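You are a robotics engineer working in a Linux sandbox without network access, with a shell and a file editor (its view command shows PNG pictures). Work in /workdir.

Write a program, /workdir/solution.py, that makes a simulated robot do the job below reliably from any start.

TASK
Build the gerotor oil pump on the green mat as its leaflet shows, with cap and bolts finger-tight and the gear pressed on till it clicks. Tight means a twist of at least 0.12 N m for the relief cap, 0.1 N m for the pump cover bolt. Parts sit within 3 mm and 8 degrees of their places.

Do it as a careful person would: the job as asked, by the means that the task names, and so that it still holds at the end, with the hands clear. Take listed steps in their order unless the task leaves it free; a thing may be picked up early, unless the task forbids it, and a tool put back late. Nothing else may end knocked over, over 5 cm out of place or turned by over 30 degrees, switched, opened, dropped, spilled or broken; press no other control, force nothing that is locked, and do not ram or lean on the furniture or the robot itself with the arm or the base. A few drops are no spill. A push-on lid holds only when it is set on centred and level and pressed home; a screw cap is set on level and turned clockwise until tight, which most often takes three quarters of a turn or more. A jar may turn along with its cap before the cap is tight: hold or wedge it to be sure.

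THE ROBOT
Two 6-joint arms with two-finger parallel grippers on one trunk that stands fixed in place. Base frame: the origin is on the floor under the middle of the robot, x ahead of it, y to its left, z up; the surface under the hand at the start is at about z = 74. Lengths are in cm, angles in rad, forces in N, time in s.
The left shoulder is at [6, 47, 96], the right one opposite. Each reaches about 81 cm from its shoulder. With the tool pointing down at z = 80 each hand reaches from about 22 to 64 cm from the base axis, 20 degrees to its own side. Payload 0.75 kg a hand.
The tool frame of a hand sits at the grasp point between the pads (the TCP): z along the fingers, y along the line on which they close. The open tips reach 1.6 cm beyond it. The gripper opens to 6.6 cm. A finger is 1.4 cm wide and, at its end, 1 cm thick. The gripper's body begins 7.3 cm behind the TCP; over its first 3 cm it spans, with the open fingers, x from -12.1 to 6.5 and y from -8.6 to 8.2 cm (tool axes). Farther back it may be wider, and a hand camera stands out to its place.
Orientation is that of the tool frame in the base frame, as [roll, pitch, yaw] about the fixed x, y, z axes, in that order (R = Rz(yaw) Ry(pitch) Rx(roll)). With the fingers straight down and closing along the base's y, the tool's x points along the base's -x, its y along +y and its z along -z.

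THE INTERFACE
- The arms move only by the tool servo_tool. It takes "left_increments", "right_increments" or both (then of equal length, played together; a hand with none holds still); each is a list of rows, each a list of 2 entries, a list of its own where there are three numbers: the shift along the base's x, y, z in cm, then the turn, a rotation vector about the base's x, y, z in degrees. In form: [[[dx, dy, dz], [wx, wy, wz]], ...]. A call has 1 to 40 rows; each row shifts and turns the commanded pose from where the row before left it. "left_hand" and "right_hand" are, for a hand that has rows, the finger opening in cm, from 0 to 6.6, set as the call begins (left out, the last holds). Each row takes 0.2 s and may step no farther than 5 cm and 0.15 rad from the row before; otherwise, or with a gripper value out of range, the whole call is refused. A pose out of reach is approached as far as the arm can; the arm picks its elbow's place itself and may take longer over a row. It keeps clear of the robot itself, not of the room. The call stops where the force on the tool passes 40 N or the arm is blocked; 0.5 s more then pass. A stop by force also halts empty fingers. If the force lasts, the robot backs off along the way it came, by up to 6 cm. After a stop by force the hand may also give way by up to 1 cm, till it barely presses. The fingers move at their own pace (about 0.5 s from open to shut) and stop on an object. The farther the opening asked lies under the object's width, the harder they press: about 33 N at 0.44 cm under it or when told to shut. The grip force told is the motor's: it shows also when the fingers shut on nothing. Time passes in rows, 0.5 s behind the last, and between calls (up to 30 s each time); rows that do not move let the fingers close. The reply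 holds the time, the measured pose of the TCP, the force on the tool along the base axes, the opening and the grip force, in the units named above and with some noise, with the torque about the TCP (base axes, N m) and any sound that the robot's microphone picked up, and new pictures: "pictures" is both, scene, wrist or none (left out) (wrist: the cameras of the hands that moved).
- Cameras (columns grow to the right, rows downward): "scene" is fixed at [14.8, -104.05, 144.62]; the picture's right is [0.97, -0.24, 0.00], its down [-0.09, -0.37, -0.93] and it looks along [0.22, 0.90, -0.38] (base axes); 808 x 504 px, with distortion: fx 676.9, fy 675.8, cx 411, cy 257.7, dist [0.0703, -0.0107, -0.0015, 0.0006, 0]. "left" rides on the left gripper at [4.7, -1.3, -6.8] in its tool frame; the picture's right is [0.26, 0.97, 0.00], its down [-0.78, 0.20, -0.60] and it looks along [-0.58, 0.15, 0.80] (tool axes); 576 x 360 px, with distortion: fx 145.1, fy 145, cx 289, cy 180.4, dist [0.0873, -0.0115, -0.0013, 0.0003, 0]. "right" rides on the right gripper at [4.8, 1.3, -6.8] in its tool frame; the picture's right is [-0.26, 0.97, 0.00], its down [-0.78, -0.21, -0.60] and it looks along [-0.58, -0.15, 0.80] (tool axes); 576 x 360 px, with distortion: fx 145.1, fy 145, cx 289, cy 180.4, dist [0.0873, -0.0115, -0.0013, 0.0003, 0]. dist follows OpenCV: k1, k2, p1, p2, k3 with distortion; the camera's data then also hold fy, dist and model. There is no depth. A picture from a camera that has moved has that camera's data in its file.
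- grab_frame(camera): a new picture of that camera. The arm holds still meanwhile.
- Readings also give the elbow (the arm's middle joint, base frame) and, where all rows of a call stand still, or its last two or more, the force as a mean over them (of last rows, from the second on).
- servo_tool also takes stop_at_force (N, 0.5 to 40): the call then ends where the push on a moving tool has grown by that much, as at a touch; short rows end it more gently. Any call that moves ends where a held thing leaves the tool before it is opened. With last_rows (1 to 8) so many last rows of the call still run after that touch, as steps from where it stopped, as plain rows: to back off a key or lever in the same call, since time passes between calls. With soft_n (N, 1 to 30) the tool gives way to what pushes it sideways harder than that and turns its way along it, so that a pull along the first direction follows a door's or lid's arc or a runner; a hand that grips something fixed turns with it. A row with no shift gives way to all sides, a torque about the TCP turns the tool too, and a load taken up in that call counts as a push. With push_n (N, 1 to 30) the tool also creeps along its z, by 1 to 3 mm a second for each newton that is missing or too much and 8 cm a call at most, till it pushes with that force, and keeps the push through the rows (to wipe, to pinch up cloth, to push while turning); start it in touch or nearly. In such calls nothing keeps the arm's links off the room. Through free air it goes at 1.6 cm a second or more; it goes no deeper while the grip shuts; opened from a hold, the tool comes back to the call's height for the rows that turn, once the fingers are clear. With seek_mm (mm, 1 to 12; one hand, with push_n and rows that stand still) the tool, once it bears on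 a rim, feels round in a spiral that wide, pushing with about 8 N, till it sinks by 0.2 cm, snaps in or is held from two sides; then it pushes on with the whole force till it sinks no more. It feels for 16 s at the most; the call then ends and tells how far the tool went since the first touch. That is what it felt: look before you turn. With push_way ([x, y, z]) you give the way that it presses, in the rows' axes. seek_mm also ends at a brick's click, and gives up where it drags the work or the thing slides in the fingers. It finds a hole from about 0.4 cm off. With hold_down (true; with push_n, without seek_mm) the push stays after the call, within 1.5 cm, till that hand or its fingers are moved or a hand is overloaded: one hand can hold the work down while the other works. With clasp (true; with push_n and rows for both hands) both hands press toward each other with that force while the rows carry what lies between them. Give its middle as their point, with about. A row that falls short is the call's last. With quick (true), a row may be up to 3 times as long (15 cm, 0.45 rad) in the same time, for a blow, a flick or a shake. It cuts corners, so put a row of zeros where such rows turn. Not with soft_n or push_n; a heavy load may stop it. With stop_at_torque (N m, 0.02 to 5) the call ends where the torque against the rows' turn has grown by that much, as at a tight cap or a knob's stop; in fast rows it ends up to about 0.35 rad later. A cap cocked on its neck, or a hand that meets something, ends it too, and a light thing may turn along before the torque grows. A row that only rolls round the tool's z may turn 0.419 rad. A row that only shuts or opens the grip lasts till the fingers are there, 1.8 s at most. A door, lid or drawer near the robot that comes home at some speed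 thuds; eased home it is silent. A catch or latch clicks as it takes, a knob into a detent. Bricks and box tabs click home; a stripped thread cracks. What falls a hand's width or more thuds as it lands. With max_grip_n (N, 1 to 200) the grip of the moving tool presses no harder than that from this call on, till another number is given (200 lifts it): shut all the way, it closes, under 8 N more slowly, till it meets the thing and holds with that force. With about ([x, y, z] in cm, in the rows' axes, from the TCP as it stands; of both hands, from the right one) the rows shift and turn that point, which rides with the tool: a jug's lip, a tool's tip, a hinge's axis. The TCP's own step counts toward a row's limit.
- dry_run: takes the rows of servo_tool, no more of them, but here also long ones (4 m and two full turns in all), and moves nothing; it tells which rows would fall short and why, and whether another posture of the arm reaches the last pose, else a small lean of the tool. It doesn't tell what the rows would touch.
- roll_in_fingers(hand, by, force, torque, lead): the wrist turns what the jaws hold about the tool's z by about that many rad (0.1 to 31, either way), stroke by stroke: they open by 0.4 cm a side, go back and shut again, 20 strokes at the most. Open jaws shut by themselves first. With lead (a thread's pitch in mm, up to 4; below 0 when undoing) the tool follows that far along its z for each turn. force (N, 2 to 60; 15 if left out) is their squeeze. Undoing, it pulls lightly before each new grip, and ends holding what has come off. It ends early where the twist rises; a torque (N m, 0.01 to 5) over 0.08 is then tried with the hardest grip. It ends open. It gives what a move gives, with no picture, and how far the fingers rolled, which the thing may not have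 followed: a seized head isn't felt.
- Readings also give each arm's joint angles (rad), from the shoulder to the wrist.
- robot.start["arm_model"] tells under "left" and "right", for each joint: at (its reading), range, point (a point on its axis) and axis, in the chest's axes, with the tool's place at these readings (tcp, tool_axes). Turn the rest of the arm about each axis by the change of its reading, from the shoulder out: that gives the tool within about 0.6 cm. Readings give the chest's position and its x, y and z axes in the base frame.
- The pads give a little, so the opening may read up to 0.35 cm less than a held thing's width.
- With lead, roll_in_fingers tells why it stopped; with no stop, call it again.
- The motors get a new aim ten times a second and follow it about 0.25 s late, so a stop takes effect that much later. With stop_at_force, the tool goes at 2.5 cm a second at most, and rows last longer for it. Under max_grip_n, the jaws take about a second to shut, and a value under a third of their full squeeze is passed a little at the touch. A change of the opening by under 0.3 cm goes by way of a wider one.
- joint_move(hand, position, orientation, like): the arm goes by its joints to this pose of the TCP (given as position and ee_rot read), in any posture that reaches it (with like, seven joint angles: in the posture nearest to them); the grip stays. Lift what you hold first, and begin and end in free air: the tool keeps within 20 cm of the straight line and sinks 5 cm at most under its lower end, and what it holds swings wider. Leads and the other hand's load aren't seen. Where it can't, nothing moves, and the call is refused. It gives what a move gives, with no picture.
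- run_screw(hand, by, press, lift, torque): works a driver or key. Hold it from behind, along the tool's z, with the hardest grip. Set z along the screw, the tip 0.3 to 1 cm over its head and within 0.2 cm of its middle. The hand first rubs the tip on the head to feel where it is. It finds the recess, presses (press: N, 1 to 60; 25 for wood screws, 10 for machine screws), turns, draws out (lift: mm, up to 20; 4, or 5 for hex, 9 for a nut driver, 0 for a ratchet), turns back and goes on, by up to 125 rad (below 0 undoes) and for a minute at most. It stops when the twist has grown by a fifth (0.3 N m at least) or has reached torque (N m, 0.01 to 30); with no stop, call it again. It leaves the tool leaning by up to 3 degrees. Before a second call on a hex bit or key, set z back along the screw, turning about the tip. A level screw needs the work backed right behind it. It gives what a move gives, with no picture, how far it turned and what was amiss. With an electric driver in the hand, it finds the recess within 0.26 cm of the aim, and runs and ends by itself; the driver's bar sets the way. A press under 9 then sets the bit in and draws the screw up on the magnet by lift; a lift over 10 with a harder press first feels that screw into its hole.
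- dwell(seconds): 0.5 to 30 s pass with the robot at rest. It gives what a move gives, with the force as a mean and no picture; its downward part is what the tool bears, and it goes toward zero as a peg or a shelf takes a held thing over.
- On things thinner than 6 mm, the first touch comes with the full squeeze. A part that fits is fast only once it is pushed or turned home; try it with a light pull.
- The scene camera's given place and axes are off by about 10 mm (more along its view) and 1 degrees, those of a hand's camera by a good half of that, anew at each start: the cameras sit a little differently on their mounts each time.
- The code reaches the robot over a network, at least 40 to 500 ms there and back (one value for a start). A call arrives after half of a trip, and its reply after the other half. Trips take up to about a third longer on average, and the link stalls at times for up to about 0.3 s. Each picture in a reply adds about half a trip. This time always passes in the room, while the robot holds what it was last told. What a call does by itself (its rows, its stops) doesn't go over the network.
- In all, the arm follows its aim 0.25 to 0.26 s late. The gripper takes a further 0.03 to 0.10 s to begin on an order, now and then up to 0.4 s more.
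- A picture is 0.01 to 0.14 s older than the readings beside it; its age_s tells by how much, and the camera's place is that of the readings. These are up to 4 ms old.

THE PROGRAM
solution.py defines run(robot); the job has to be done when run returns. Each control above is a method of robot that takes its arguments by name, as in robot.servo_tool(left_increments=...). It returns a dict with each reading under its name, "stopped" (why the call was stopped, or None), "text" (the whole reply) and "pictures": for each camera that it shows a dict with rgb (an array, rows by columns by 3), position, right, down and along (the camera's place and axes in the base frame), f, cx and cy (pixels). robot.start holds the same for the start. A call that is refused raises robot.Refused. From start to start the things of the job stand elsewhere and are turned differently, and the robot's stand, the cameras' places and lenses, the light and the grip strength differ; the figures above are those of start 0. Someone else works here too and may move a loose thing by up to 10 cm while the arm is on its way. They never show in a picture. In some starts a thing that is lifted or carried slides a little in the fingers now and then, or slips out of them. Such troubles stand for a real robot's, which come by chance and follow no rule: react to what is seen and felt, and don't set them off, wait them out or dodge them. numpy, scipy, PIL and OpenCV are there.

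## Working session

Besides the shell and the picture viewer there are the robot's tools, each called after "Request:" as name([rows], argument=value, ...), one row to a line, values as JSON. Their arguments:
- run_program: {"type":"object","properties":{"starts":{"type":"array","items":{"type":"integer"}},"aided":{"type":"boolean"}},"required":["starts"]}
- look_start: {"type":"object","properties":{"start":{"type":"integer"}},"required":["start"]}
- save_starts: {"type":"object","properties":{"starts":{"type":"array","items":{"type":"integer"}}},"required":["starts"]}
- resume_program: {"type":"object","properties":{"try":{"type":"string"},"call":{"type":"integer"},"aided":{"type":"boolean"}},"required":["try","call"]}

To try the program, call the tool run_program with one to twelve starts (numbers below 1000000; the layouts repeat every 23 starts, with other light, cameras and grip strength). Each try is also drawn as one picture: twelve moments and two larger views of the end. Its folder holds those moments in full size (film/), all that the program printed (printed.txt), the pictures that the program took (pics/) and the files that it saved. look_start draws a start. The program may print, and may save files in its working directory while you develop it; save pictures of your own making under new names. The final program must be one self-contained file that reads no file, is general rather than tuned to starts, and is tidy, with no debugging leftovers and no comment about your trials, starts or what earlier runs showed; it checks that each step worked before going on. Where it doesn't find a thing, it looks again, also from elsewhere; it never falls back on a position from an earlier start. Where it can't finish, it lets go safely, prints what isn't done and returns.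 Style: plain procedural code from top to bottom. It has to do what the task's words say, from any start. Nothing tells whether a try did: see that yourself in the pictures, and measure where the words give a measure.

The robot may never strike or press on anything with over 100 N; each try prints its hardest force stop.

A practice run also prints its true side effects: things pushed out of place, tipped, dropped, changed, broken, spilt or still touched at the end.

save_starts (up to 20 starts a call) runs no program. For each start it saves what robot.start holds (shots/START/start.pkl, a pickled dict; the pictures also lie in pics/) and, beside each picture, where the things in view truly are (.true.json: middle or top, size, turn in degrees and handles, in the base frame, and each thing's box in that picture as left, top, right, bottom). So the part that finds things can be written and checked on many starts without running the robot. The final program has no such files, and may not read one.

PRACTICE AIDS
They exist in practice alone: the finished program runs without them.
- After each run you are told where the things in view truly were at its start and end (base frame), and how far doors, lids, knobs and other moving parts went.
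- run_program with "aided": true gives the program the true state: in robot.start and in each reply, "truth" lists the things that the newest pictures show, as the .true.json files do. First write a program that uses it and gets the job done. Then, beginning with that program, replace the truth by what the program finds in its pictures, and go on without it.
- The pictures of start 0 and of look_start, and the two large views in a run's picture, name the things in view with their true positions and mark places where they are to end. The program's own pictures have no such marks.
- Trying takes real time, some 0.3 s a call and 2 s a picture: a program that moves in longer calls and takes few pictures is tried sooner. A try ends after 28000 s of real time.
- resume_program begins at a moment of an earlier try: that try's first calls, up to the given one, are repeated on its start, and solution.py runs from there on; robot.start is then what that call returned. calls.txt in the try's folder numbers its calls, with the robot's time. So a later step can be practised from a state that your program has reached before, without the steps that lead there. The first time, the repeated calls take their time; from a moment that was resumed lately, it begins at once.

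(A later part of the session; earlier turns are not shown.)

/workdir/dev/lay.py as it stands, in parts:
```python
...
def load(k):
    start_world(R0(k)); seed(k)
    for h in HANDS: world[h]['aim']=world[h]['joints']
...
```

```bash
cd /workdir; cat src/s7_plan.py
```

```text
# ---------------------------------------------------------------- reach and room

REACH = 59.0
CORNERS = np.array([(x, side * y, z) for side in (-1, 1) for x, y, z in ((7, 2.8, -6.5), (-12.3, 3, -9.5), (0, 8.7, -7.2))])


def tilt_of(tools):
    return np.arccos(np.clip(-tools[..., 2, 2], -1, 1))


def awkwardness(hand, tools):
    """A cost for each of any number of tool poses; endless where the arm can't go or the gripper meets the mat."""
    stretch, joints = postures(hand, tools)
    twist, pitch, roll = np.abs(joints[..., 3]), joints[..., 4], np.abs(joints[..., 5])
    lowest = tools[..., 2, 3] + (tools[..., 2, :3] @ CORNERS.T).min(-1)
    possible = (stretch < REACH) & (stretch > 24) & (pitch > 0.25) & (pitch < 2) & (twist < 1.9) & (roll < 2.4)
    possible &= (lowest > MAT + 0.8) & (joints[..., 1] < 1.18)
    cost = 2 * tilt_of(tools) + 0.4 * twist + 0.2 * roll + 2 * np.maximum(0, 0.6 - pitch) + 0.1 * np.maximum(0, stretch - 56)
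    cost += 10 * np.maximum(0, joints[..., 1] - 1.1)
    return np.where(possible, cost, np.inf)


def raised(hand, tool, height):
    """The tool so much higher, and drawn toward the shoulder if it would be out of reach there."""
    tool = frame(UP * height) @ tool
    stretch, joints = postures(hand, tool)
    return frame(-1.1 * max(0.0, stretch - REACH - 0.4) * heading(-joints[0])) @ tool


def points_on(names):
    return np.vstack([np.zeros((0, 3))] + [carry(where(name), shape_of(name)["edges"][::3, :3]) for name in names])


def standing(skip=()):
    """The things that are known and not in a hand."""
    return [name for name in THINGS if known(name) and name not in skip and world["parent"][name] not in HANDS]


def obstacles(skip=()):
    return np.vstack([world["walls"], points_on(standing(skip))])


def room_round(tool, boxes, points):
    """The least distance from boxes in the tool's frame to the points."""
    local = carry(inverse(tool), points)
    local = local[(np.abs(local - (-2, 0, -7)) < (14, 12, 17)).all(1), None]
    outside = np.maximum(np.maximum(boxes[:, :, 0] - local, local - boxes[:, :, 1]), 0)
    return np.sqrt((outside ** 2).sum(2).min(initial=81))


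def best_of(hand, tools, costs, boxes, points, onward=None):
    """The cost and the index of the best of these tool poses, with heed to the room round the gripper,
    also on its way through any onward shifts."""
    costs, best = costs + awkwardness(hand, tools), (np.inf, None)
    for index in np.argsort(costs)[:150]:
        if costs[index] >= best[0]:
            break
        shifts = np.zeros((1, 3)) if onward is None else np.linspace(0, onward[index], 1 + int(np.ceil(length(onward[index]))))
        room = min(room_round(frame(shift) @ tools[index], boxes, points) for shift in shifts)
        cost = costs[index] + 0.5 / min(room + 1e-6, 2) - 0.25
        if room > 0.25 and cost < best[0]:
            best = cost, index
    return best


def travel(hand, goal, opening=None):
    """Goes up, across and down to a pose in free air, no higher than it takes to clear everything on the way."""
    arm, start, points = world[hand], where(hand), obstacles()
    boxes = gripper_boxes(max(arm["opening"], opening or 0))
    for name in children_of(hand):
        outline = carry(world["pose"][name], shape_of(name)["edges"][:, :3])
        boxes = np.vstack([boxes, np.c_[outline.min(0), outline.max(0)][None]])
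    ways = []
    for level in max(start[2, 3], goal[2, 3]) + np.arange(0, 14, 1.5):
        ends = [raised(hand, pose, level - pose[2, 3]) for pose in (start, goal)]
        joints = [joints_for(hand, pose) for pose in ends]
        if joints[0] is None or joints[1] is None:
            continue
        tools = np.array([forward(arm["chain"], step + arm["error"])[0] for step in np.linspace(*joints, 16)])
        lowest = tools[:, 2, 3] + (tools[:, None, 2, :3, None] * boxes).min(3).sum(2).min(1)
        room = min(lowest.min() - MAT, *(room_round(tool, boxes, points) for tool in tools))
        ways.append((room - 0.03 * level, level, ends))
        if room > 1.5:
            break
    if not ways:
        raise RuntimeError(f"the {hand} arm has no way to go")
    _, level, ends = max(ways, key=lambda way: way[0])
    restate(hand, arm["aim"])
    if level > start[2, 3] + 0.5:
        move(hand, ends[0], pace=1.5)
    if level > goal[2, 3] + 0.5:
        move(hand, ends[1], opening=opening)
    move(hand, goal, pace=2.5 if level <= goal[2, 3] + 0.5 else 1.5, opening=opening)


def side_of(hand):
    return 1 if hand == "left" else -1


def park(hand):
    travel(hand, tool_pose((24, 34 * side_of(hand), MAT + 30), -0.7 * side_of(hand)))


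def call_on(hand):
    """Only one arm is over the mat at a time."""
    if world["working"] != hand:
        park(HANDS[hand == "left"])
        world["working"] = hand

# ---------------------------------------------------------------- grips and places

TILTS = np.array([0, 0.13, 0.25, 0.36, 0.47, 0.58, 0.69, 0.8])
# For each kind: the fingertips' height on it, its width there, the degrees between facings, and the cost of fitting it aslant.
HOLDS = {"outer rotor": (0.8, 5.5, 15, 12), "inner rotor": (2.1, 1.2, 15, 4), "plunger": (0.85, 1.2, 12, 5),
         "spring": (1.35, 1.1, 15, 4), "gear": (1.05, 2.18, 15, 4), "cap": (0.95, 2.17, 15, 6), "bolt": (0.6, 1.3, 60, 4),
         "cover": (0.85, 2.76, 15, 4), "body": (1.6, 1.1, 0, 0)}
# Masses in kg, and the moment in kg cm, with that of the arm itself, that a shoulder lifts with some to spare.
MASSES, STRENGTH = {"body": 0.35, "outer rotor": 0.14, "inner rotor": 0.12, "gear": 0.12, "cover": 0.11}, 143.0


def lying(pose):
    return pose[2, 2] < 0.7


def grip_at(point, facing, tilt):
    return tool_pose(point + 0.35 * abs(np.sin(tilt)) * UP + 0.3 * np.sin(tilt) * heading(facing), facing, tilt)


def wall_grips():
    """The grips astride the body's wall in which the fingers keep clear of its ears, its ports and its tower."""
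    hulls = [(ConvexHull(solid).equations, least) for opening, least in ((2.0, -0.1), (2.8, 0.0)) for solid in finger_solids(opening)]
    grips = [grip_at(heading(angle) * (3.43 + ECCENTRIC * np.cos(angle) / 2) + UP * HOLDS["body"][0], angle + side * np.pi / 2, tilt)
             for angle in np.radians([-149, -90, -31, *range(34, 67, 8), *range(114, 147, 8)]) for side in (-1, 1) for tilt in TILTS]
    bulk = SHAPES["body"]["bulk"][SHAPES["body"]["bulk"][:, 2] > 1.5]
    return np.array([grip for grip in grips if all((carry(inverse(grip), bulk) @ planes[:, :3].T + planes[:, 3]).max(1).min() > least
                                                   for planes, least in hulls)])


WALL_GRIPS = wall_grips()


def grips_of(name, pose):
    """The tool's poses, in the part's own frame, for all grips on a part that rests as this pose does."""
    height, _, step, _ = HOLDS[kind_of(name)]
    if name == "body":
        return WALL_GRIPS
    if lying(pose):
        above = np.arctan2(pose[2, 1], pose[2, 0])
        ways = [(above + np.pi * (side > 0), side * (lean_of(pose) - tilt)) for side in (-1, 1) for tilt in TILTS]
    else:
        ways = [(facing, tilt) for facing in np.radians(range(0, 360, step)) for tilt in TILTS]
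    grips = np.array([grip_at(UP * height, facing, tilt) for facing, tilt in ways])
    tools = pose @ grips
    lowest = tools[:, 2, 3] + tools[:, 2, :3] @ TIP - 0.5 * np.abs(tools[:, 2, 0])
    floor = carry(pose, shape_of(name)["edges"][:, :3])[:, 2].min()
    grips[:, :3, 3] += np.maximum(0, max(MAT + 0.15, floor + 0.3 * (floor > MAT + 2)) - lowest)[:, None] * pose[2, :3]
    return grips


def opening_for(name):
    return min(WIDE, HOLDS[kind_of(name)][1] + 1.4)


def drags_for(hand, name, tools):
    """How far a part has to be drawn toward the shoulder before that is strong enough to lift it with each of these grips."""
    shoulder = world[hand]["chain"]["points"][1, :2]
    wrist, tips = (np.linalg.norm(tools[..., :2, 3] - back * tools[..., :2, 2] - shoulder, axis=-1) for back in (WRIST, 0))
    elbow = ARM / 2 * np.sin(postures(hand, tools)[1][..., 1] + 0.2)
    moment = 1.17 * elbow + 1.14 * wrist + 0.53 * tips + MASSES.get(name, 0) * from_shoulder(hand, where(name)[:3, 3])[0]
    return (moment - STRENGTH) / 2.4


def inward(hand, name):
    return -heading(from_shoulder(hand, where(name)[:3, 3])[1])


def free_run(hand, name):
    """How far a part can be drawn over the mat toward the shoulder without meeting another."""
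    steps = np.arange(0, 13, 0.5)
    places = np.array([frame(step * inward(hand, name)) @ where(name) for step in steps])
    room = clearances(name, places, obstacles([name] + children_of(name)))
    return steps[np.cumprod(room > min(1.2, room[0] - 0.01)).sum() - 1] * (world["parent"][name] is None)


def lane_of(hand, name, least=1):
    """Points on a part all along the way that it has to be drawn before it can be lifted."""
    tools = where(name) @ grips_of(name, where(name))
    drag = drags_for(hand, name, tools)[np.isfinite(awkwardness(hand, tools))].min(initial=12)
    return np.vstack([points_on([name]) + step * inward(hand, name) for step in np.arange(0, max(drag + 1, least))])


def widened(points, margin):
    return np.vstack([points] + [points + margin * heading(angle) for angle in np.arange(8) * np.pi / 4])


def loose_near(points, distance, skip):
    """The loose parts within a level distance of any of the points, the nearest first."""
    gaps = {name: clearances(name, where(name)[None], points)[0] for name in children_of(None) if name in SEATS and name != skip}
    return [name for name in sorted(gaps, key=gaps.get) if gaps[name] < distance]


def best_grip(hand, name, grips, costs):
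    """The cost and the index of the best grip on a part. Grips beside the cap's flats, or like failed ones, count as worse."""
    tools = where(name) @ grips
    drags, run = drags_for(hand, name, tools), free_run(hand, name)
    costs = costs + 0.25 * np.maximum(0, drags + 1) + np.where(drags < run + 2.5, np.maximum(0, drags - run), np.inf)
    if name == "cap" and not lying(where(name)):
        costs = costs + 8 * np.abs(wrap(facing_of(grips), np.pi / 3))
    for failed in world["failed"]:
        costs = costs + 1.0 * (np.linalg.norm((tools - failed) * (1, 1, 1, 0.2), axis=(1, 2)) < 0.7)
    points = obstacles([name] + children_of(name) + [world["parent"][name]])
    onward = np.clip(drags, 0, run)[:, None] * inward(hand, name)
    return best_of(hand, tools, costs, gripper_boxes(opening_for(name)), points, onward)


def pump_at(site):
    """Points on the finished pump."""
    return carry(site, np.vstack([shape_of(name)["edges"][::5, :3] + seat for name, seat in {"body": 0, **SEATS}.items()]))


def hemmed_in(site):
    """The loose parts that neither hand would get at, on account of the finished pump at this site."""
    def free(name, points):
        tools, boxes = where(name) @ grips_of(name, where(name)), gripper_boxes(opening_for(name)) + (-0.3, 0.3)
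        return any(best_of(hand, tools, 0, boxes, points)[1] is not None for hand in HANDS)
    fixed = obstacles(["body"] + [name for name in SEATS if name not in RACK_HOLES])
    return [name for name in children_of(None)
            if name in SEATS and not free(name, np.vstack([fixed, pump_at(site)])) and free(name, fixed)]


def seats_of(name):
    """The poses on the body, as it is believed to be, in which a part may end up."""
    x, y, z = SEATS[name]
    yaws = np.arange(18) * np.pi / 9
    if name == "inner rotor":
        yaws = 1.25 * yaw_of(world["pose"]["outer rotor"]) + np.arange(4) * np.pi / 2
    if name == "cover":
        yaws = (0, np.pi)
    return np.array([upright(x, y, z, yaw) for yaw in yaws])


def fitting_costs(name, grips):
    """How awkward it is for the main hand to fit a part with each of these grips."""
    cost = HOLDS[kind_of(name)][3] * tilt_of(grips)
    if world["parent"].get("outer rotor") != "body" and name != "outer rotor":
        return cost
    return cost + awkwardness(world["main"], (where("body") @ seats_of(name))[:, None] @ grips).min(0)


def headroom(points):
    """How far points on the mat lie from the leaflet at the height of the gripper's body."""
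    return cKDTree(world["walls"][np.abs(world["walls"][:, 2] - MAT - 15) < 2, :2]).query(points)[0]


def site_costs(hand, places):
    """How ill a hand can work from straight above on a body at each of these places."""
    points = (places @ np.array([[*SEATS[name], 1] for name in ("cap", "bolt 1", "bolt 2", "gear")]).T)[:, :2].transpose(0, 2, 1)
    far = np.linalg.norm(points - world[hand]["chain"]["points"][1, :2], axis=2)
    free = headroom(points).min(1)
    cost = 0.25 * np.maximum(0, far.max(1) - 53) + 0.2 * np.maximum(0, 34 - far.min(1)) + 0.3 * np.maximum(0, 16 - free)
    return np.where((far.max(1) < 57) & (far.min(1) > 26) & (free > 13.5), cost, 12 + far.max(1) / 4)


def place_costs(name, places):
    """What it would still take to fit a part that rested, in like manner, at each of these places."""
    hand = world["main"]
    if name == "body":
        costs, grips = site_costs(hand, places), WALL_GRIPS[tilt_of(WALL_GRIPS) > 0.5]
        return costs + (costs > 12) * np.minimum(np.min([awkwardness(hand, places @ grip) for grip in grips], axis=0), 5)
    grips = grips_of(name, places[0])
    costs = np.min([awkwardness(hand, places @ grip) + cost for grip, cost in zip(grips, fitting_costs(name, grips))], axis=0)
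    costs += 0.3 * np.maximum(0, 18 - headroom(places[:, :2, 3]))
    return np.minimum(costs, 12 + np.linalg.norm(places[:, :2, 3] - world[hand]["chain"]["points"][1, :2], axis=1) / 4)


def footprints(name, places):
    outline = shape_of(name)["edges"][:, :3] @ places[0, :3, :3].T
    outline = outline[np.argmax(outline[:, :2] @ ring(1, count=20).T, axis=0)] @ places[0, :3, :3]
    return (places[:, :2, :3] @ np.vstack([outline, outline / 2]).T + places[:, :2, 3:]).transpose(0, 2, 1)


def clearances(name, places, points):
    return cKDTree(points[:, :2]).query(footprints(name, places))[0].min(1)


def mat_places(name, rest):
    """A grid of places wholly on the green mat for a part that rests like this pose."""
    pose, half = world["mat"]
    steps = [np.linspace(-size, size, int(size / 0.9)) for size in half]
    spots = np.array([pose @ frame((x, y, 0)) for x in steps[0] for y in steps[1]])
    turns = np.array([upright(0, 0, rest[2, 3] - MAT, yaw) @ frame(axes=rest) for yaw in np.arange(12) * np.pi / 6])
    places = (spots[:, None] @ turns).reshape(-1, 4, 4)
    inside = np.abs((footprints(name, places) - pose[:2, 3]) @ pose[:2, :2]) < half - (1.5 if name == "body" else 0.5)
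    return places[inside.all((1, 2))]


def can_stand(name):
    return kind_of(name) not in ("bolt", "inner rotor")


def free_places(name, keep_clear=np.zeros((0, 3))):
    """Places on the mat with room for a part, upright or as it lies, each with what it would cost to go on from there."""
    pose, others = where(name), np.vstack([points_on(standing([name] + children_of(name))), keep_clear])
    rests = [upright(0, 0, MAT)] * can_stand(name)
    if lying(pose) or (not rests and world["parent"][name] in HANDS):
        rests.append(frame(UP * (MAT - points_on([name])[:, 2].min())) @ pose)
    found, costs, least = [np.zeros((0, 4, 4))], [np.zeros(0)], 2.6 if name == "body" else 1.7
    for rest in rests:
        places = mat_places(name, rest)
        room = clearances(name, places, others)
        places, room = places[room > least], room[room > least]
        if len(places):
            found.append(places)
            costs.append(place_costs(name, places) + 2.5 / np.minimum(room, 6) + 3 * np.maximum(0, 2.6 - room))
    places = np.concatenate(found)
    return places, np.concatenate(costs) + 0.015 * np.linalg.norm(places[:, :3, 3] - pose[:3, 3], axis=1)


def best_place(hand, name, grip, places, costs):
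    return best_of(hand, places @ grip, costs, gripper_boxes(opening_for(name)), obstacles([name] + children_of(name)))


def best_shift(name, keep_clear=np.zeros((0, 3))):
    """(cost, hand, grip, place) for the best way to set a part down elsewhere."""
    (places, costs), grips, best = free_places(name, keep_clear), grips_of(name, where(name)), (np.inf, None, None, None)
    for hand in HANDS:
        onward = np.array([(awkwardness(hand, places @ grip) + costs).min(initial=np.inf) if possible else np.inf
                           for grip, possible in zip(grips, np.isfinite(awkwardness(hand, where(name) @ grips)))])
        for _ in range(4):
            cost, index = best_grip(hand, name, grips, onward)
            if index is None or cost >= best[0]:
                break
            rest_cost, place = best_place(hand, name, grips[index], places, costs)
            cost += rest_cost - onward[index] + 0.5 * (hand != world["main"])
            if cost < best[0]:
                best = cost, hand, grips[index], places[place]
            onward[index] = np.inf
    return best


def best_site(hand, bother=1.5):
    """(cost, place, parts in the way) for where this hand had best build the pump, if it is such a bother to move the body."""
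    places = np.concatenate([where("body")[None], mat_places("body", upright(0, 0, MAT))])
    elsewhere = np.arange(len(places)) > 0
    needed = np.where(elsewhere, 2.7, 2.0)
    costs = site_costs(hand, places) + np.where(clearances("body", places, points_on(["rack"])) > needed, 0, np.inf)
    loose = [name for name in standing(["body", "rack"]) if world["parent"][name] is None]
    blocked = np.array([clearances("body", places, points_on([name])) < needed for name in loose]).reshape(len(loose), len(places))
    costs += 1.5 * blocked.sum(0) + bother * elsewhere
    best = np.argmin(costs)
    return costs[best], places[best], [name for name, hit in zip(loose, blocked[:, best]) if hit]


def choose_arm():
    """The arm that builds the pump is the one that gets best at the rack, the parts and a site for the body."""
    costs = {}
    for hand in HANDS:
        costs[hand] = best_site(hand)[0] + 6 * world["balked"].count(hand)
        costs[hand] += 6 * np.isinf(awkwardness(hand, where("body") @ WALL_GRIPS)).all()
        for name in SEATS:
            grips = grips_of(name, where(name))
            cost = (awkwardness(hand, where(name) @ grips) + HOLDS[kind_of(name)][3] * tilt_of(grips)).min()
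            costs[hand] += min(cost, 30 if name in RACK_HOLES else 3)
    world["main"] = min(HANDS, key=costs.get)
```

```bash
cd /workdir/dev; export OMP_NUM_THREADS=1 OPENBLAS_NUM_THREADS=1; python3 - <<'EOF'
import pickle,glob
d=pickle.load(open(glob.glob('/workdir/shots/*/start.pkl')[0],'rb'))
for j in d['arm_model']['right']['joints'] if 'joints' in d['arm_model']['right'] else d['arm_model']['right'].items(): print(j)
EOF
cat mv3.py; python3 mv3.py 025_576 right 518 536 | cut -c1-200
```

```text
('at', [1.04249, 0.16493, 0.0, 1.29503, 0.00105, 1.69279, 1.04091])
('range', [[-3.05433, 3.05433], [-1.81514, 1.22173], [0.0, 0.0], [0.03491, 3.10669], [-3.05433, 3.05433], [-1.8326, 2.19911], [-3.05433, 3.05433]])
('point', [[6.0, -47.0, -4.81], [6.0, -47.0, 0.0], [6.0, -47.0, 0.0], [11.44, -37.67, 28.62], [21.46, -20.51, 30.83], [26.47, -11.92, 31.93], [26.41, -12.02, 21.46]])
('axis', [[0.0, 0.0, 1.0], [-0.8636, 0.5041, 0.0], [0.0, 0.0, 0.0], [-0.8636, 0.5041, 0.0], [0.501, 0.8584, 0.1106], [-0.8637, 0.504, 0.001], [-0.0065, -0.0092, -0.9999]])
('slides', [False, False, False, False, False, False, False])
('tcp', [26.35, -12.11, 11.96])
('tool_axes', [[-1.0, -0.0009, 0.0057], [-0.001, 1.0, -0.0092], [-0.0057, -0.0092, -0.9999]])
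import sys,pickle,glob,numpy as np, sol
np.set_printoptions(suppress=True,precision=2,linewidth=220)
r,k=sys.argv[1].split('_'); M=pickle.load(open(f'/workdir/runs/{r}_start{k}/moves.pkl','rb')); h=sys.argv[2]; a,b=map(int,sys.argv[3:5])
ch=pickle.load(open(f'/workdir/runs/{r}_start{k}/snap00.pkl','rb'))[0]['world'][h]['chain']
I=lambda v:(1000*v).round().astype(int)
for m,n in zip(M,M[1:]):
    if a<=m[0]<=b:
        aim,j,sag,band,_,_,_=n[3][h]; f,w,g=m[3][h][4:]
        st=lambda q:np.linalg.norm(sol.carry(sol.forward(ch,q)[0],(0,0,-20))-ch['points'][1])
        print(m[0],round(m[1],1),'aim',I(aim),'aim-j',I(aim-j),'stretch %.2f %.2f'%(st(aim),st(j)),'F',f)
518 763.2 aim [ -547   585  1584    19   938 -2031] aim-j [  1 -17  -6  -2  -6   8] stretch 46.57 46.45 F [-10.3, -6.5, -0.6]
519 764.8 aim [ -547   585  1584    19   938 -2031] aim-j [  1 -17  -5   3  -7   5] stretch 46.57 46.47 F [-5.6, -3.2, -0.1]
520 768.1 aim [-547  585 1584   19  938 2152] aim-j [  2 -16  -5  -1  -2  13] stretch 46.57 46.47 F [1.6, 1.5, 0.4]
521 769.1 aim [-547  585 1584   19  938 2152] aim-j [  2 -17  -4  -2  -4  11] stretch 46.57 46.49 F [1.9, 1.2, -1.5]
522 772.6 aim [-561  532 1610   19  964 4230] aim-j [  -2  -57   12  -11    7 1195] stretch 46.06 46.30 F [10.7, 5.9, -5.3]
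523 781.5 aim [-548  578 1582    9  951  410] aim-j [  -5  -28   16   12    2 1137] stretch 46.60 46.90 F [-0.8, -0.5, 2.8]
524 784.8 aim [-546  581 1579    5  950 -862] aim-j [  -2  -25    1    1   19 1150] stretch 46.66 46.68 F [-1.5, -1.6, 1.1]
525 785.8 aim [-546  581 1579    5  977 -883] aim-j [   2  -25    1   -5   22 1164] stretch 46.66 46.69 F [-8.3, -6.9, 0.1]
526 786.8 aim [-545  581 1579    5  985 -883] aim-j [   4  -25    1   -6   27 1166] stretch 46.66 46.69 F [-1.4, -0.4, 2.6]
527 789.4 aim [-545  581 1579    5  985 2258] aim-j [  -3  -35   21    2  -15 1166] stretch 46.66 47.07 F [-11.6, -6.9, 1.9]
528 790.8 aim [-542  575 1564    0 1020 2256] aim-j [  -2  -41   15    1   -3 1154] stretch 46.96 47.24 F [-8.3, -5.0, 0.3]
529 792.4 aim [-539  618 1570   -3 1039 2265] aim-j [  -1  -12   40    0  -13 1158] stretch 46.84 47.59 F [-6.3, -3.9, 15.1]
530 806.0 aim [ -539   619  1571    -3  1037 -1924] aim-j [   5   -8   23   -2   20 1128] stretch 46.83 47.27 F [1.3, 3.6, 6.5]
531 807.1 aim [ -544   587  1553    -4  1038 -1888] aim-j [   0  -40    5   -5   18 1145] stretch 47.16 47.26 F [-3.7, -1.7, -0.5]
532 808.7 aim [ -544   587  1553    -4  1038 -1888] aim-j [   0  -40    6   -5   17 1142] stretch 47.16 47.28 F [-1.9, -1.1, -2.1]
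533 809.7 aim [ -544   587  1553    -4  1038 -2019] aim-j [  -8  -41    7    8   11 1032] stretch 47.16 47.29 F [-2.2, -0.3, -1.5]
534 810.7 aim [ -544   587  1553    -4  1038 -2019] aim-j [  -8  -40    7    8   10 1035] stretch 47.16 47.29 F [-6.2, -3.4, -1.5]
535 814.5 aim [-572  510 1625   55  990 -884] aim-j [ -12  -70   35    9  -16 1047] stretch 45.76 46.46 F [9.4, 4.6, -4.6]
536 815.6 aim [-555  553 1657   21  916 -976] aim-j [  -8  -31   29    7  -12 1032] stretch 45.13 45.72 F [1.7, 1.8, 3.4]
```

```bash
cd /workdir; cat src/s5_world.py | sed -n 60,220p
```

```text
def set_node(name, parent, pose, spread):
    """Gives a node a new pose that owes nothing to what was believed before."""
    world["parent"][name], world["pose"][name] = parent, pose
    world["spread"][slot(name), :] = world["spread"][:, slot(name)] = 0
    doubt(name, spread)


def stand(name, pose, spread, lean=0.002):
    """Like set_node, for a thing that rests on the mat: it is free to shift and turn only on the level."""
    set_node(name, None, pose, np.zeros(6))
    doubt(name, [spread[0], spread[0], 0.02 + lean, lean, lean, spread[1]], LEVEL)


def doubt(name, spread, axes=None, pivot=(0, 0, 0)):
    """The node may have shifted, and turned about one of its points, by so much: in its own axes or in a pose's."""
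    turned = np.eye(6) if axes is None else np.kron(np.eye(2), where(name)[:3, :3].T @ axes[:3, :3])
    steps = passed_on(inverse(frame(pivot))) @ turned * spread
    world["spread"][slot(name), slot(name)] += steps @ steps.T


def doubt_arm(hand):
    """Drops all certainty about an arm's errors, and keeps only the best guess at those of its joints."""
    world["spread"][slot(hand + " joints"), :] = world["spread"][:, slot(hand + " joints")] = 0
    doubt(hand + " joints", np.radians([2.5, 1.5, 2.5, 6, 3, 4]))
    set_node(hand + " play", hand + " joints", np.eye(4), PLAY)
    set_node(hand, hand + " play", np.eye(4), [0.15, 0.1, 0.3, 0.005, 0.007, 0.005])


def start_world(robot):
    world.clear()
    world.update(robot=robot, parent={}, pose={}, spread=np.zeros((6 * len(NODES),) * 2), walls=np.zeros((0, 3)),
                 working=None, heard="", astray=set(), failed=[], cleared=[], balked=[])
    for hand in HANDS:
        told = inverse(read_pose(robot.start, hand)) @ make_view(robot.start["pictures"][hand])["told"]
        world[hand] = {"chain": make_chain(robot.start, hand), "mount": told, "error": np.zeros(6), "sag": np.zeros(6),
                       "band": BAND, "aim": None}
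        doubt_arm(hand)
    take_readings(robot.start)


def take_readings(reply):
    """Notes where the motors stand. The farther an arm has gone, the less is known of its play."""
    for hand in HANDS:
        arm = world[hand]
        pose, arm["angles"] = read_pose(reply, hand), reply[hand + "_joint angles"]
        rough = np.array(arm["angles"])[JOINTS] * arm["chain"]["signs"]
        joints = solve_joints(arm["chain"], pose, rough)
        keep = np.exp(-length(gap(arm.get("read", pose), pose) * [1, 1, 1, 10, 10, 10]) / 10)
        arm.update(read=pose, joints=rough if joints is None else joints, opening=reply[hand + "_gripper_width"])
        name = hand + " play"
        world["pose"][name] = nudge(keep * difference(np.eye(4), world["pose"][name]))
        world["spread"][slot(name), :] *= keep
        world["spread"][:, slot(name)] *= keep
        doubt(name, PLAY * np.sqrt(1 - keep ** 2))


def locate(name):
    """A node's pose in the room, and its step in its own axes for each entry of the filter."""
    rates = np.zeros((6, len(world["spread"])))
    if name is None:
        return np.eye(4), rates
    if name.endswith("joints"):
        arm = world[name.split()[0]]
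        pose, turned = forward(arm["chain"], arm["joints"] + arm["error"])
        rates[:, slot(name)] = np.kron(np.eye(2), pose[:3, :3].T) @ turned
        return pose, rates
    base, rates = locate(world["parent"][name])
    rates = passed_on(world["pose"][name]) @ rates
    rates[:, slot(name)] += np.eye(6)
    return base @ world["pose"][name], rates


def where(name):
    return locate(name)[0]


def relate(base, name):
    """Like locate, but as seen from another node."""
    (origin, origin_rates), (pose, rates) = locate(base), locate(name)
    pose = inverse(origin) @ pose
    return pose, rates - passed_on(pose) @ origin_rates


def attach(name, parent):
    """From now on the thing moves with this parent."""
    pose, rates = relate(parent, name)
    change = np.eye(len(world["spread"]))
    change[slot(name)] = rates
    world["spread"] = change @ world["spread"] @ change.T
    world["parent"][name], world["pose"][name] = parent, pose


def displace(name, step):
    """Moves a node by a known step in its own frame."""
    change = np.eye(len(world["spread"]))
    change[slot(name), slot(name)] = passed_on(step)
    world["spread"] = change @ world["spread"] @ change.T
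    world["pose"][name] = nudge(difference(np.eye(4), world["pose"][name] @ step))


def learn(rates, step, information):
    """Takes in a measurement that has moved the entries picked by the rates by this step."""
    shared = world["spread"] @ rates.T
    before = np.linalg.inv(rates @ shared)
    gain = shared @ before
    spread = world["spread"] - gain @ shared.T + gain @ np.linalg.inv(before + information) @ gain.T
    world["spread"] = (spread + spread.T) / 2
    change = gain @ step
    for hand in HANDS:
        world[hand]["error"] = world[hand]["error"] + change[slot(hand + " joints")]
    for name in world["pose"]:
        world["pose"][name] = world["pose"][name] @ nudge(change[slot(name)])


def hand_view(hand, picture):
    view = make_view(picture)
    back = inverse(world[hand]["mount"])
    solids = finger_solids(world[hand]["opening"])
    fingers = [ConvexHull(carry(back, solid)).equations for solid in solids]
    return dict(view, hand=hand, joints=world[hand]["joints"], back=back, fingers=fingers)


def children_of(parent):
    return [name for name in THINGS if known(name) and world["parent"][name] == parent]


def edges_of(view, name):
    """The edges that the camera should see of a thing and of all that it carries, in the thing's own frame."""
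    group, back = [name] + children_of(name), inverse(where(name))
    eye = (back @ where(view["hand"]) @ inverse(view["back"]))[:3, 3]
    others = [(shape_of(other), back @ where(other)) for other in THINGS if other not in group and known(other)]
    screens = [(shape, place) for shape, place in others if length(np.cross(place[:3, 3], eye)) / length(eye)
               < np.abs(shape["bounds"]).max() + np.abs(shape_of(name)["bounds"]).max()]
    return visible_edges([(shape_of(member), back @ where(member)) for member in group], screens, eye)


def prominence(view, name):
    """A measure of how much a picture should show of a thing."""
    points = carry(view["back"] @ relate(view["hand"], name)[0], shape_of(name)["edges"][::5, :3])
    return in_sight(view, points, project(view, points)) @ (1 / np.linalg.norm(points, axis=1))


def match(view, name, farthest=45):
    """Fits a thing to the picture, within so many pixels of where it is believed to be."""
    pose, rates = relate(view["hand"], name)
    pose = view["back"] @ pose
    edges = edges_of(view, name) if prominence(view, name) else np.zeros((0, 8))
    fit = search_pose(view, pose, edges, rates @ world["spread"] @ rates.T, farthest)
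    return dict(fit, rates=rates, step=difference(pose, fit["pose"]))


def measure(view, name, farthest=45):
    """Whether the picture shows the thing where it is believed to be; if so, the belief is corrected.
    The wider the search and the less there is to see, the better the fit has to be."""
    fit = match(view, name, farthest)
    good = fit["score"] > 0.42 + np.clip(0.7 * (fit["reach"] - 3) / (fit["count"] + 1), 0, 0.3) and fit["strain"] < 30
    if good:
        learn(fit["rates"], fit["step"], fit["information"])
    return good
```

```bash
cd /workdir; cat src/s8_find.py
```

```text
# ---------------------------------------------------------------- finding things

TOP_CELL = 0.2
GREEN, GREY, BRASS, RED = range(4)
PAINTS = {"cap": BRASS, "plunger": BRASS, "bolt": BRASS, "spring": RED}
# The turn in degrees after which a kind looks the same, and how it may lie when it has fallen over: lean and roll.
PERIODS = {"outer rotor": 72, "inner rotor": 90, "cover": 180, "cap": 60, "bolt": 60, "gear": 15, "plunger": 1, "spring": 1}
FALLEN = {"plunger": [(90, 0)], "spring": [(90, 0)], "cap": [(90, 30)], "bolt": [(73, 0), (102, 30)],
          "inner rotor": [(90, 45), (103, 45)]}
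SURVEY = [((36, 15, 20), 0.0), ((49, 18, 19), 0.0), ((56, 21, 19), 0.33)]


def picture_by(hand):
    return hand_view(hand, pause(hand, pictures="wrist")["pictures"][hand])


def measure_all(view):
    """The things that a picture shows where they are believed to be."""
    names = sorted(filter(known, THINGS), key=lambda name: -prominence(view, name))
    found = [name for name in names if measure(view, name)]
    return found + [name for name in names if name not in found and set(children_of(name)) & set(found) and measure(view, name)]


def look(hand):
    return measure_all(picture_by(hand))


def paint_of(name):
    return PAINTS.get(kind_of(name), GREY)


def ramp(value, low, high):
    return np.clip((value - low) / (high - low), 0, 1)


def hues(colours):
    """The logarithms of red over green and of blue over green."""
    return np.log((np.maximum(colours[..., ::2], 0) + 4.0) / (np.maximum(colours[..., 1:2], 0) + 4.0))


def colour_cast(pictures):
    """The hues that grey has in a camera."""
    colours = np.vstack([picture["rgb"][:150:3, ::3].reshape(-1, 3) for picture in pictures])
    found, cast = hues(colours[(colours.min(1) > 60) & (colours.max(1) < 245)]), np.zeros(2)
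    for _ in range(5):
        cast = np.median(found[np.linalg.norm(found - cast, axis=1) < 0.2], axis=0)
    return cast


def painted(view):
    """For each pixel, how much it looks like the green mat, grey metal, brass and the red spring."""
    if "paint" not in view:
        red, blue = (hues(view["tone"]) - world[view["hand"]]["cast"]).transpose(2, 0, 1)
        ruddy = ramp(red + 0.35 * np.minimum(blue, 0), 0.15, 0.35)
        brass = ramp(blue, -0.2, -0.45) * ramp(red, -0.12, -0.02) * (1 - ruddy)
        grey = ramp(red, -0.21, -0.11) * (1 - np.maximum(brass, ruddy))
        view["paint"] = np.float32(np.dstack([ramp(red, -0.12, -0.2) * ramp(blue, 0.06, 0.0), grey, brass, ruddy]))
    return view["paint"]


def disc(size):
    return cv2.getStructuringElement(cv2.MORPH_ELLIPSE, (size, size))


def from_above(view, centre, half):
    """The picture's paints laid out on a level square just over the mat, with the cells that are in clear sight,
    those that show the green mat, and those within its outline."""
    camera = where(view["hand"]) @ inverse(view["back"])
    steps = np.arange(-half, half, TOP_CELL)
    x, y = np.meshgrid(centre[0] + steps, centre[1] + steps)
    grid = np.dstack([x, y, np.full_like(x, MAT + 1)])
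    points = carry(inverse(camera), grid)
    pixels = project(view, points)
    seen = in_sight(view, points, pixels) & (np.linalg.norm(points, axis=2) < 14 + 1.1 * (camera[2, 3] - MAT))
    seen = cv2.erode(seen.astype(np.float32), disc(5))
    paint = sample(painted(view), pixels, cv2.INTER_LINEAR)
    _, patches, sizes, _ = cv2.connectedComponentsWithStats(cv2.erode(np.uint8(paint[..., GREEN] * seen > 0.5), disc(3)))
    green, within = (patches > 0) & (sizes[patches, cv2.CC_STAT_AREA] > 12 / TOP_CELL ** 2), np.zeros_like(seen)
    if green.any():
        cv2.fillConvexPoly(within, cv2.convexHull(cv2.findNonZero(np.uint8(green))), 1)
    return {"grid": grid, "eye": camera[:3, 3], "paint": paint, "seen": seen, "green": green, "within": within}


def cells_of(top, name, pose):
    """The cells of a view from above that a thing covers."""
    rays = carry(pose, shape_of(name)["bulk"]) - top["eye"]
    spots = top["eye"] + rays * np.minimum((MAT + 1 - top["eye"][2]) / np.minimum(rays[:, 2:], -1e-3), 3)
    return np.rint((spots - top["grid"][0, 0])[:, :2] / TOP_CELL).astype(int)


def likeness(top, signed, name, pose, reach=7):
    """How well a thing's silhouette, shifted by some cells, covers its paint and no more; and the pose so shifted.
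    The signed cells are 1 on its paint, -1 on any other, and 0 where that can't be told."""
    cells = cells_of(top, name, pose)
    low = cells.min(0) - 6
    mask = np.zeros((cells.max(0) + 7 - low)[::-1], np.float32)
    mask[cells[:, 1] - low[1], cells[:, 0] - low[0]] = 1
    mask = cv2.morphologyEx(mask, cv2.MORPH_CLOSE, disc(3))
    band = cv2.dilate(mask, disc(9)) - cv2.dilate(mask, disc(3))
    window = cv2.warpAffine(signed, np.c_[np.eye(2), reach - low], (mask.shape[1] + 2 * reach, mask.shape[0] + 2 * reach))
    pattern = (mask / mask.sum() - band / band.sum()) / 2
    agree, told = (cv2.matchTemplate(*pair, cv2.TM_CCORR) for pair in ((window, pattern), (np.abs(window), np.abs(pattern))))
    _, score, _, shift = cv2.minMaxLoc(agree / (0.25 + 0.75 * told))
    return score, frame((*(np.array(shift) - reach) * TOP_CELL, 0)) @ pose


def rests_of(name, fallen):
    """For each way in which a thing may rest on the mat, poses with its middle, or the rack's spring, over the origin."""
    kind, rests = kind_of(name), []
    ways = [(0, 0)] * can_stand(name) + FALLEN.get(kind, []) * fallen
    for lean, roll in np.radians(ways):
        axes = turn((0, lean, 0)) @ turn(UP * roll)
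        middle = RACK_HOLES["spring"][:3, 3] if name == "rack" else axes @ shape_of(name)["bulk"].mean(0)
        rest = frame((-middle[0], -middle[1], MAT - (shape_of(name)["edges"][:, :3] @ axes[2]).min()), axes)
        period, step = (360, 15) if lean else (PERIODS.get(kind, 360), 3 if name == "rack" else 9)
        rests.append([upright(0, 0, 0, yaw) @ rest for yaw in np.radians(np.arange(0, period, step))])
    return rests


def perches(top, point):
    """The points, on top of the pump or else in sight on the mat, where a part seen at a point of a view from above may rest."""
    pump = np.vstack([carry(where(name), shape_of(name)["bulk"]) for name in ["body"] + children_of("body")])
    sight = sights_from(top["eye"], point)[0]
    found = [(*point[:2], 0)] * bool(np.linalg.norm(np.cross(pump - point, sight), axis=1)[pump[:, 2] > point[2]].min() > 0.3)
    for level in MAT + np.array([BODY_TOP, BODY_TOP + PLATE, NECK_TOP]):
        spot = point + sight * (level + 0.7 - point[2]) / sight[2]
        if abs(pump[np.linalg.norm(pump[:, :2] - spot[:2], axis=1) < 0.8, 2].max(initial=MAT) - level) < 0.45:
            found.append((*spot[:2], level - MAT))
    return found


def guesses_for(view, name, near, radius, fallen):
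    """(likeness, pose) for the patches of a thing's paint that look the most like it, the best first."""
    top = from_above(view, near, radius + 8)
    free = np.ones_like(top["seen"])
    for other in THINGS:
        if known(other) and other not in [name] + children_of(name) and paint_of(other) == paint_of(name):
            cells = np.clip(cells_of(top, other, where(other)), 0, len(free) - 1)
            free[cells[:, 1], cells[:, 0]] = 0
    margin = 1 if paint_of(name) == GREY else 61 if fallen else 21
    shown = top["seen"] * cv2.erode(free, disc(5)) * cv2.dilate(top["within"], np.ones((margin, margin), np.uint8))
    signed = (2 * top["paint"][..., paint_of(name)] - 1) * shown
    beacon = "spring" if name == "rack" else name
    size = np.ptp(shape_of(beacon)["bulk"][:, :2], axis=0).min() / TOP_CELL
    paint = top["paint"][..., paint_of(beacon)] * shown
    peaks = cv2.GaussianBlur(paint, (0, 0), 0.35 * size) - 0.7 * cv2.GaussianBlur(paint, (0, 0), 0.8 * size)
    likely = (np.linalg.norm(top["grid"][..., :2] - near[:2], axis=2) < radius) & (peaks > 0.06)
    rows, columns = np.nonzero(likely & (peaks == cv2.dilate(peaks, disc(9))))
    guesses, rests = [], rests_of(name, fallen)
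    for index in np.argsort(-peaks[rows, columns])[:6]:
        point = top["grid"][rows[index], columns[index]]
        for place in map(frame, perches(top, point) if fallen and paint_of(name) != GREY else [(*point[:2], 0)]):
            for way in rests:
                guesses += sorted((likeness(top, signed, name, place @ rest) for rest in way), key=lambda guess: -guess[0])[:5]
    return sorted((guess for guess in guesses if guess[0] > 0.45), key=lambda guess: -guess[0])[:5 + 5 * len(rests)]


def suppose(name, pose):
    """Takes a thing that has just been spotted to be at about this pose."""
    stand(name, pose, (5, 0.2), 0.002 if can_stand(name) else 0.1)
    if name == "rack":
        for part, hole in RACK_HOLES.items():
            set_node(part, "rack", hole, [0.08, 0.08, 0.03, 0.003, 0.003, 0.05])


def paint_share(view, name, pose):
    """How much of a thing's upper part, at a pose in the camera, has the thing's paint."""
    bulk = shape_of(name)["bulk"]
    points = carry(pose, bulk[bulk[:, 2] > bulk[:, 2].max() - 0.3] * (0.7, 0.7, 1))
    pixels = project(view, points)
    return float(np.mean(sample(painted(view), pixels, cv2.INTER_LINEAR)[:, paint_of(name)] * in_sight(view, points, pixels)))


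def spot(view, name, near, radius, fallen=False):
    """Looks for a loose thing afresh, by its paint and its edges. Gives (merit, pose) for all finds, the best first."""
    before, finds = {"pose": dict(world["pose"]), "parent": dict(world["parent"]), "spread": world["spread"].copy()}, []
    for like, pose in guesses_for(view, name, near, radius, fallen):
        suppose(name, pose)
        fit = match(view, name, 3)
        if name == "rack":
            shares = [paint_share(view, part, fit["pose"] @ RACK_HOLES[part]) for part in ("spring", "bolt 1", "bolt 2")]
            like = min(shares[0], np.mean(shares[1:]))
        finds += [(0.4 * like + 0.6 * fit["score"], pose)] * bool(fit["strain"] < 20 and like > 0.33)
    world.update(before)
    return sorted((find for find in finds if find[0] > 0.62), key=lambda find: -find[0])


def adopt(view, name, finds):
    """Believes the first of the finds in a picture, and tells whether there is one."""
    for _, pose in finds[:1]:
        suppose(name, pose)
        measure(view, name, 3)
        measure(view, name, 3)
    return bool(finds)


def measure_among(view, name, steps, handicaps=0):
    """Like measure, for a part that may have made any one of these steps in its own frame."""
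    scores = []
    for step in steps:
        displace(name, step)
        scores.append(match(view, name)["score"])
        displace(name, inverse(step))
    step = steps[np.argmax(np.subtract(scores, handicaps))]
    displace(name, step)
    if measure(view, name):
        return True
    displace(name, inverse(step))
    return False


def measure_turned(view, name):
    """Like measure, for a part that may have turned about its axis by any amount."""
    period = np.radians(PERIODS[kind_of(name)])
    count = int(period * shape_of(name)["bounds"][1, 0] / 0.5) + 1
    doubt(name, [0, 0, 0, 0, 0, 0.1])
    return measure_among(view, name, [upright(0, 0, 0, yaw) for yaw in wrap(np.arange(count) * period / count, period)])


def dense_span(values):
    counts, steps = np.histogram(values, np.arange(values.min(), values.max() + 1, 0.5))
    return steps[np.flatnonzero(counts > 0.1 * counts.max())[[0, -1]]] + (0, 0.5)


def outline_mat(greens):
    """Takes the green mat's outline from the points seen on it, and fences off the leaflet behind it and the next mat."""
    pose, rack = upright(0, 0, MAT, yaw_of(where("rack"))), where("rack")[:3, 3]
    low, high = np.transpose([dense_span(values) for values in carry(inverse(pose), greens).T[:2]])
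    pose, half = pose @ frame((*(low + high) / 2, 0)), (high - low) / 2
    back = -np.sign(carry(inverse(pose), rack)[1])
    profile = [(0.7, z) for z in range(9)] + [(1.3 + 0.725 * z, 8 + z) for z in range(27)]
    leaflet = [(x, back * (half[1] + y), z) for x in np.arange(-40, 40, 1.5) for y, z in profile]
    profile = [(5, z) for z in range(8)] + [(x, 8.2) for x in np.arange(5, 25, 1.5)]
    other_kit = [(half[0] + x, y, z) for y in np.arange(-half[1], half[1], 1.5) for x, z in profile]
    world["mat"], world["walls"] = (pose, half), carry(pose, leaflet + other_kit)


def survey_poses(hand, aside=0.0):
    sign = side_of(hand)
    return [tool_pose((x, sign * y, MAT + z), sign * (aside - 0.15), tilt) for (x, y, z), tilt in SURVEY]


def green_points(view):
    top = from_above(view, where(view["hand"])[:3, 3], 34)
    return top["eye"] + (top["grid"][top["green"]][::7] - top["eye"]) * (1 + 1 / (top["eye"][2] - MAT - 1))


def review(views):
    """Goes through the pictures again, starting from the best guess so far, as the filter errs after large corrections."""
    joints = {hand: world[hand]["joints"] for hand in HANDS}
    for hand in HANDS:
        doubt_arm(hand)
    for name in children_of(None):
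        suppose(name, upright(*where(name)[:2, 3], MAT, yaw_of(where(name))))
    for view in views:
        world[view["hand"]]["joints"] = view["joints"]
        set_node(view["hand"] + " play", view["hand"] + " joints", np.eye(4), PLAY)
        view["things"] = [name for name in view["things"] if measure(view, name, 5)]
        view["green"] = green_points(view) if view["things"] else np.zeros((0, 3))
    for hand in HANDS:
        world[hand]["joints"] = joints[hand]
        set_node(hand + " play", hand + " joints", np.eye(4), PLAY)


def take_stock(view):
    """The things that a picture shows, known ones and new ones."""
    things = measure_all(view)
    if things or not any(known(name) and prominence(view, name) > 2 for name in THINGS):
        for name in THINGS:
            if not known(name) and name not in RACK_HOLES and (paint_of(name) == GREY or known("rack")):
                things += [name] * adopt(view, name, spot(view, name, where(view["hand"])[:3, 3], 30))
    return things


def survey():
    """Both hands calibrate their cameras and look over the mat until the whole kit is known."""
    views = []
    for hand in HANDS:
        restate(hand, world[hand]["joints"])
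    for aside in (0.0, -0.6, 0.5):
        for hand in HANDS[::1 if world["working"] == "left" else -1]:
            call_on(hand)
            poses, pictures = survey_poses(hand, aside), [world["robot"].start["pictures"][hand]]
            if not aside:
                for pose in poses[::-1]:
                    move(hand, pose, opening=WIDE)
                    pictures.append(pause(hand, pictures="wrist")["pictures"][hand])
                world[hand]["mount"] = find_mount(pictures, world[hand]["mount"], world[hand]["opening"])[0]
                world[hand]["cast"] = colour_cast(pictures)
            for pose in poses:
                move(hand, pose)
                views.append(picture_by(hand))
                views[-1]["things"] = take_stock(views[-1])
                review(views)
        if all(map(known, THINGS)) and all(sum(view["hand"] == hand for view in views if view["things"]) > 1 for hand in HANDS):
            return outline_mat(np.vstack([view["green"] for view in views]))
    raise RuntimeError("not found: " + (", ".join(name for name in THINGS if not known(name)) or "the kit, by one hand"))


def sights_from(eyes, point):
    """The directions from a point to any number of eyes."""
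    rays = np.reshape(eyes, (-1, 3)) - point
    return rays / np.linalg.norm(rays, axis=1, keepdims=True)


def view_over(hand, point, distance, eyes):
    """(cost, pose) for a hand to have a point in clear sight from this far, from another side than earlier eyes."""
    turns = np.array([0, -0.4, 0.4, -0.8, 0.8, -1.3, 1.3, -1.8, 1.8])
    sight = frame(TIP - (4.75 - 0.26 * distance, 0, 0.97 * distance - 6.75))
    tools = np.array([tool_pose(point, facing, tilt) @ sight for facing in from_shoulder(hand, point)[1] + turns for tilt in TILTS])
    alike = sights_from((tools @ world[hand]["mount"])[:, :3, 3], point) @ sights_from(eyes, point).T
    costs = np.repeat(0.5 * np.abs(turns), len(TILTS)) + 6 * ramp(alike, 0.85, 1).sum(1)
    cost, index = best_of(hand, tools, costs, gripper_boxes(WIDE) + (-0.7, 0.7), obstacles())
    return cost, None if index is None else tools[index]


def view_of(point, distance, eyes=None):
    """A picture of a point, by the main hand unless that is free and the other gets there much better; or None.
    The camera's place is added to the earlier eyes."""
    main, eyes = world["main"], [] if eyes is None else eyes
    views = [(*view_over(hand, point, distance, eyes), hand) for hand in ([main] if children_of(main) else HANDS)]
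    _, pose, hand = min(views, key=lambda view: view[0] + 2.5 * (view[2] != world["working"]))
    if pose is None:
        return None
    call_on(hand)
    travel(hand, pose, None if children_of(hand) else WIDE)
    eyes.append((where(hand) @ world[hand]["mount"])[:3, 3])
    return picture_by(hand)


def top_of(name):
    return np.r_[where(name)[:2, 3], points_on([name] + children_of(name))[:, 2].max()]


def look_for(name, point, distance, eyes):
    """A picture of a point from this far, and the finds of a loose part round about it."""
    view = view_of(point, distance, eyes)
    if view is None:
        return None, []
    for other in THINGS:
        if other not in [name] + children_of(name):
            measure(view, other)
    return view, spot(view, name, point, max(12, distance), True)


def rests_alike(name, pose, other, within):
    middle, cosine = shape_of(name)["bulk"].mean(0), pose[:3, 2] @ other[:3, 2]
    reversible = name in ("plunger", "spring", "cap")
    return length(carry(pose, middle) - carry(other, middle)) < within and (abs(cosine) if reversible else cosine) > 0.85


def confirm(name, expected):
    """Tells whether close looks show a loose part in an expected pose, or else alike in two pictures from different sides."""
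    eyes, earlier = [], []
    for distance in (12, 14, 17, 14):
        view, finds = look_for(name, top_of(name), distance, eyes)
        agreed = [(merit + other_merit, pose) for merit, pose in finds for other_merit, other in earlier
                  if rests_alike(name, pose, other, 0.8)]
        agreed += [find for find in finds for pose in expected if rests_alike(name, find[1], pose, 1.5)]
        if adopt(view, name, sorted(agreed, key=lambda find: -find[0])):
            return True
        earlier += finds
        if not adopt(view, name, finds) and not earlier and len(eyes) > 1:
            break
    return False


def inspect(name):
    """Takes a close look at a loose part. If it isn't there, looks round about and then over the whole mat."""
    mat, half = world["mat"]
    sweep = [carry(mat, (x * half[0], y * half[1], 0)) for x, y in ((0.5, 0.5), (0.5, -0.5), (-0.5, -0.5), (-0.5, 0.5))]
    points, eyes = [np.r_[where(name)[:2, 3], MAT]] * 3 + sweep, []
    found = confirm(name, [where(name)] * (name not in world["astray"]))
    while not found:
        world["astray"].add(name)
        if not points:
            raise RuntimeError(f"the {name} was not found")
        view, finds = look_for(name, points.pop(0), 25, eyes)
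        found = adopt(view, name, finds) and confirm(name, [])
    world["astray"].discard(name)
```

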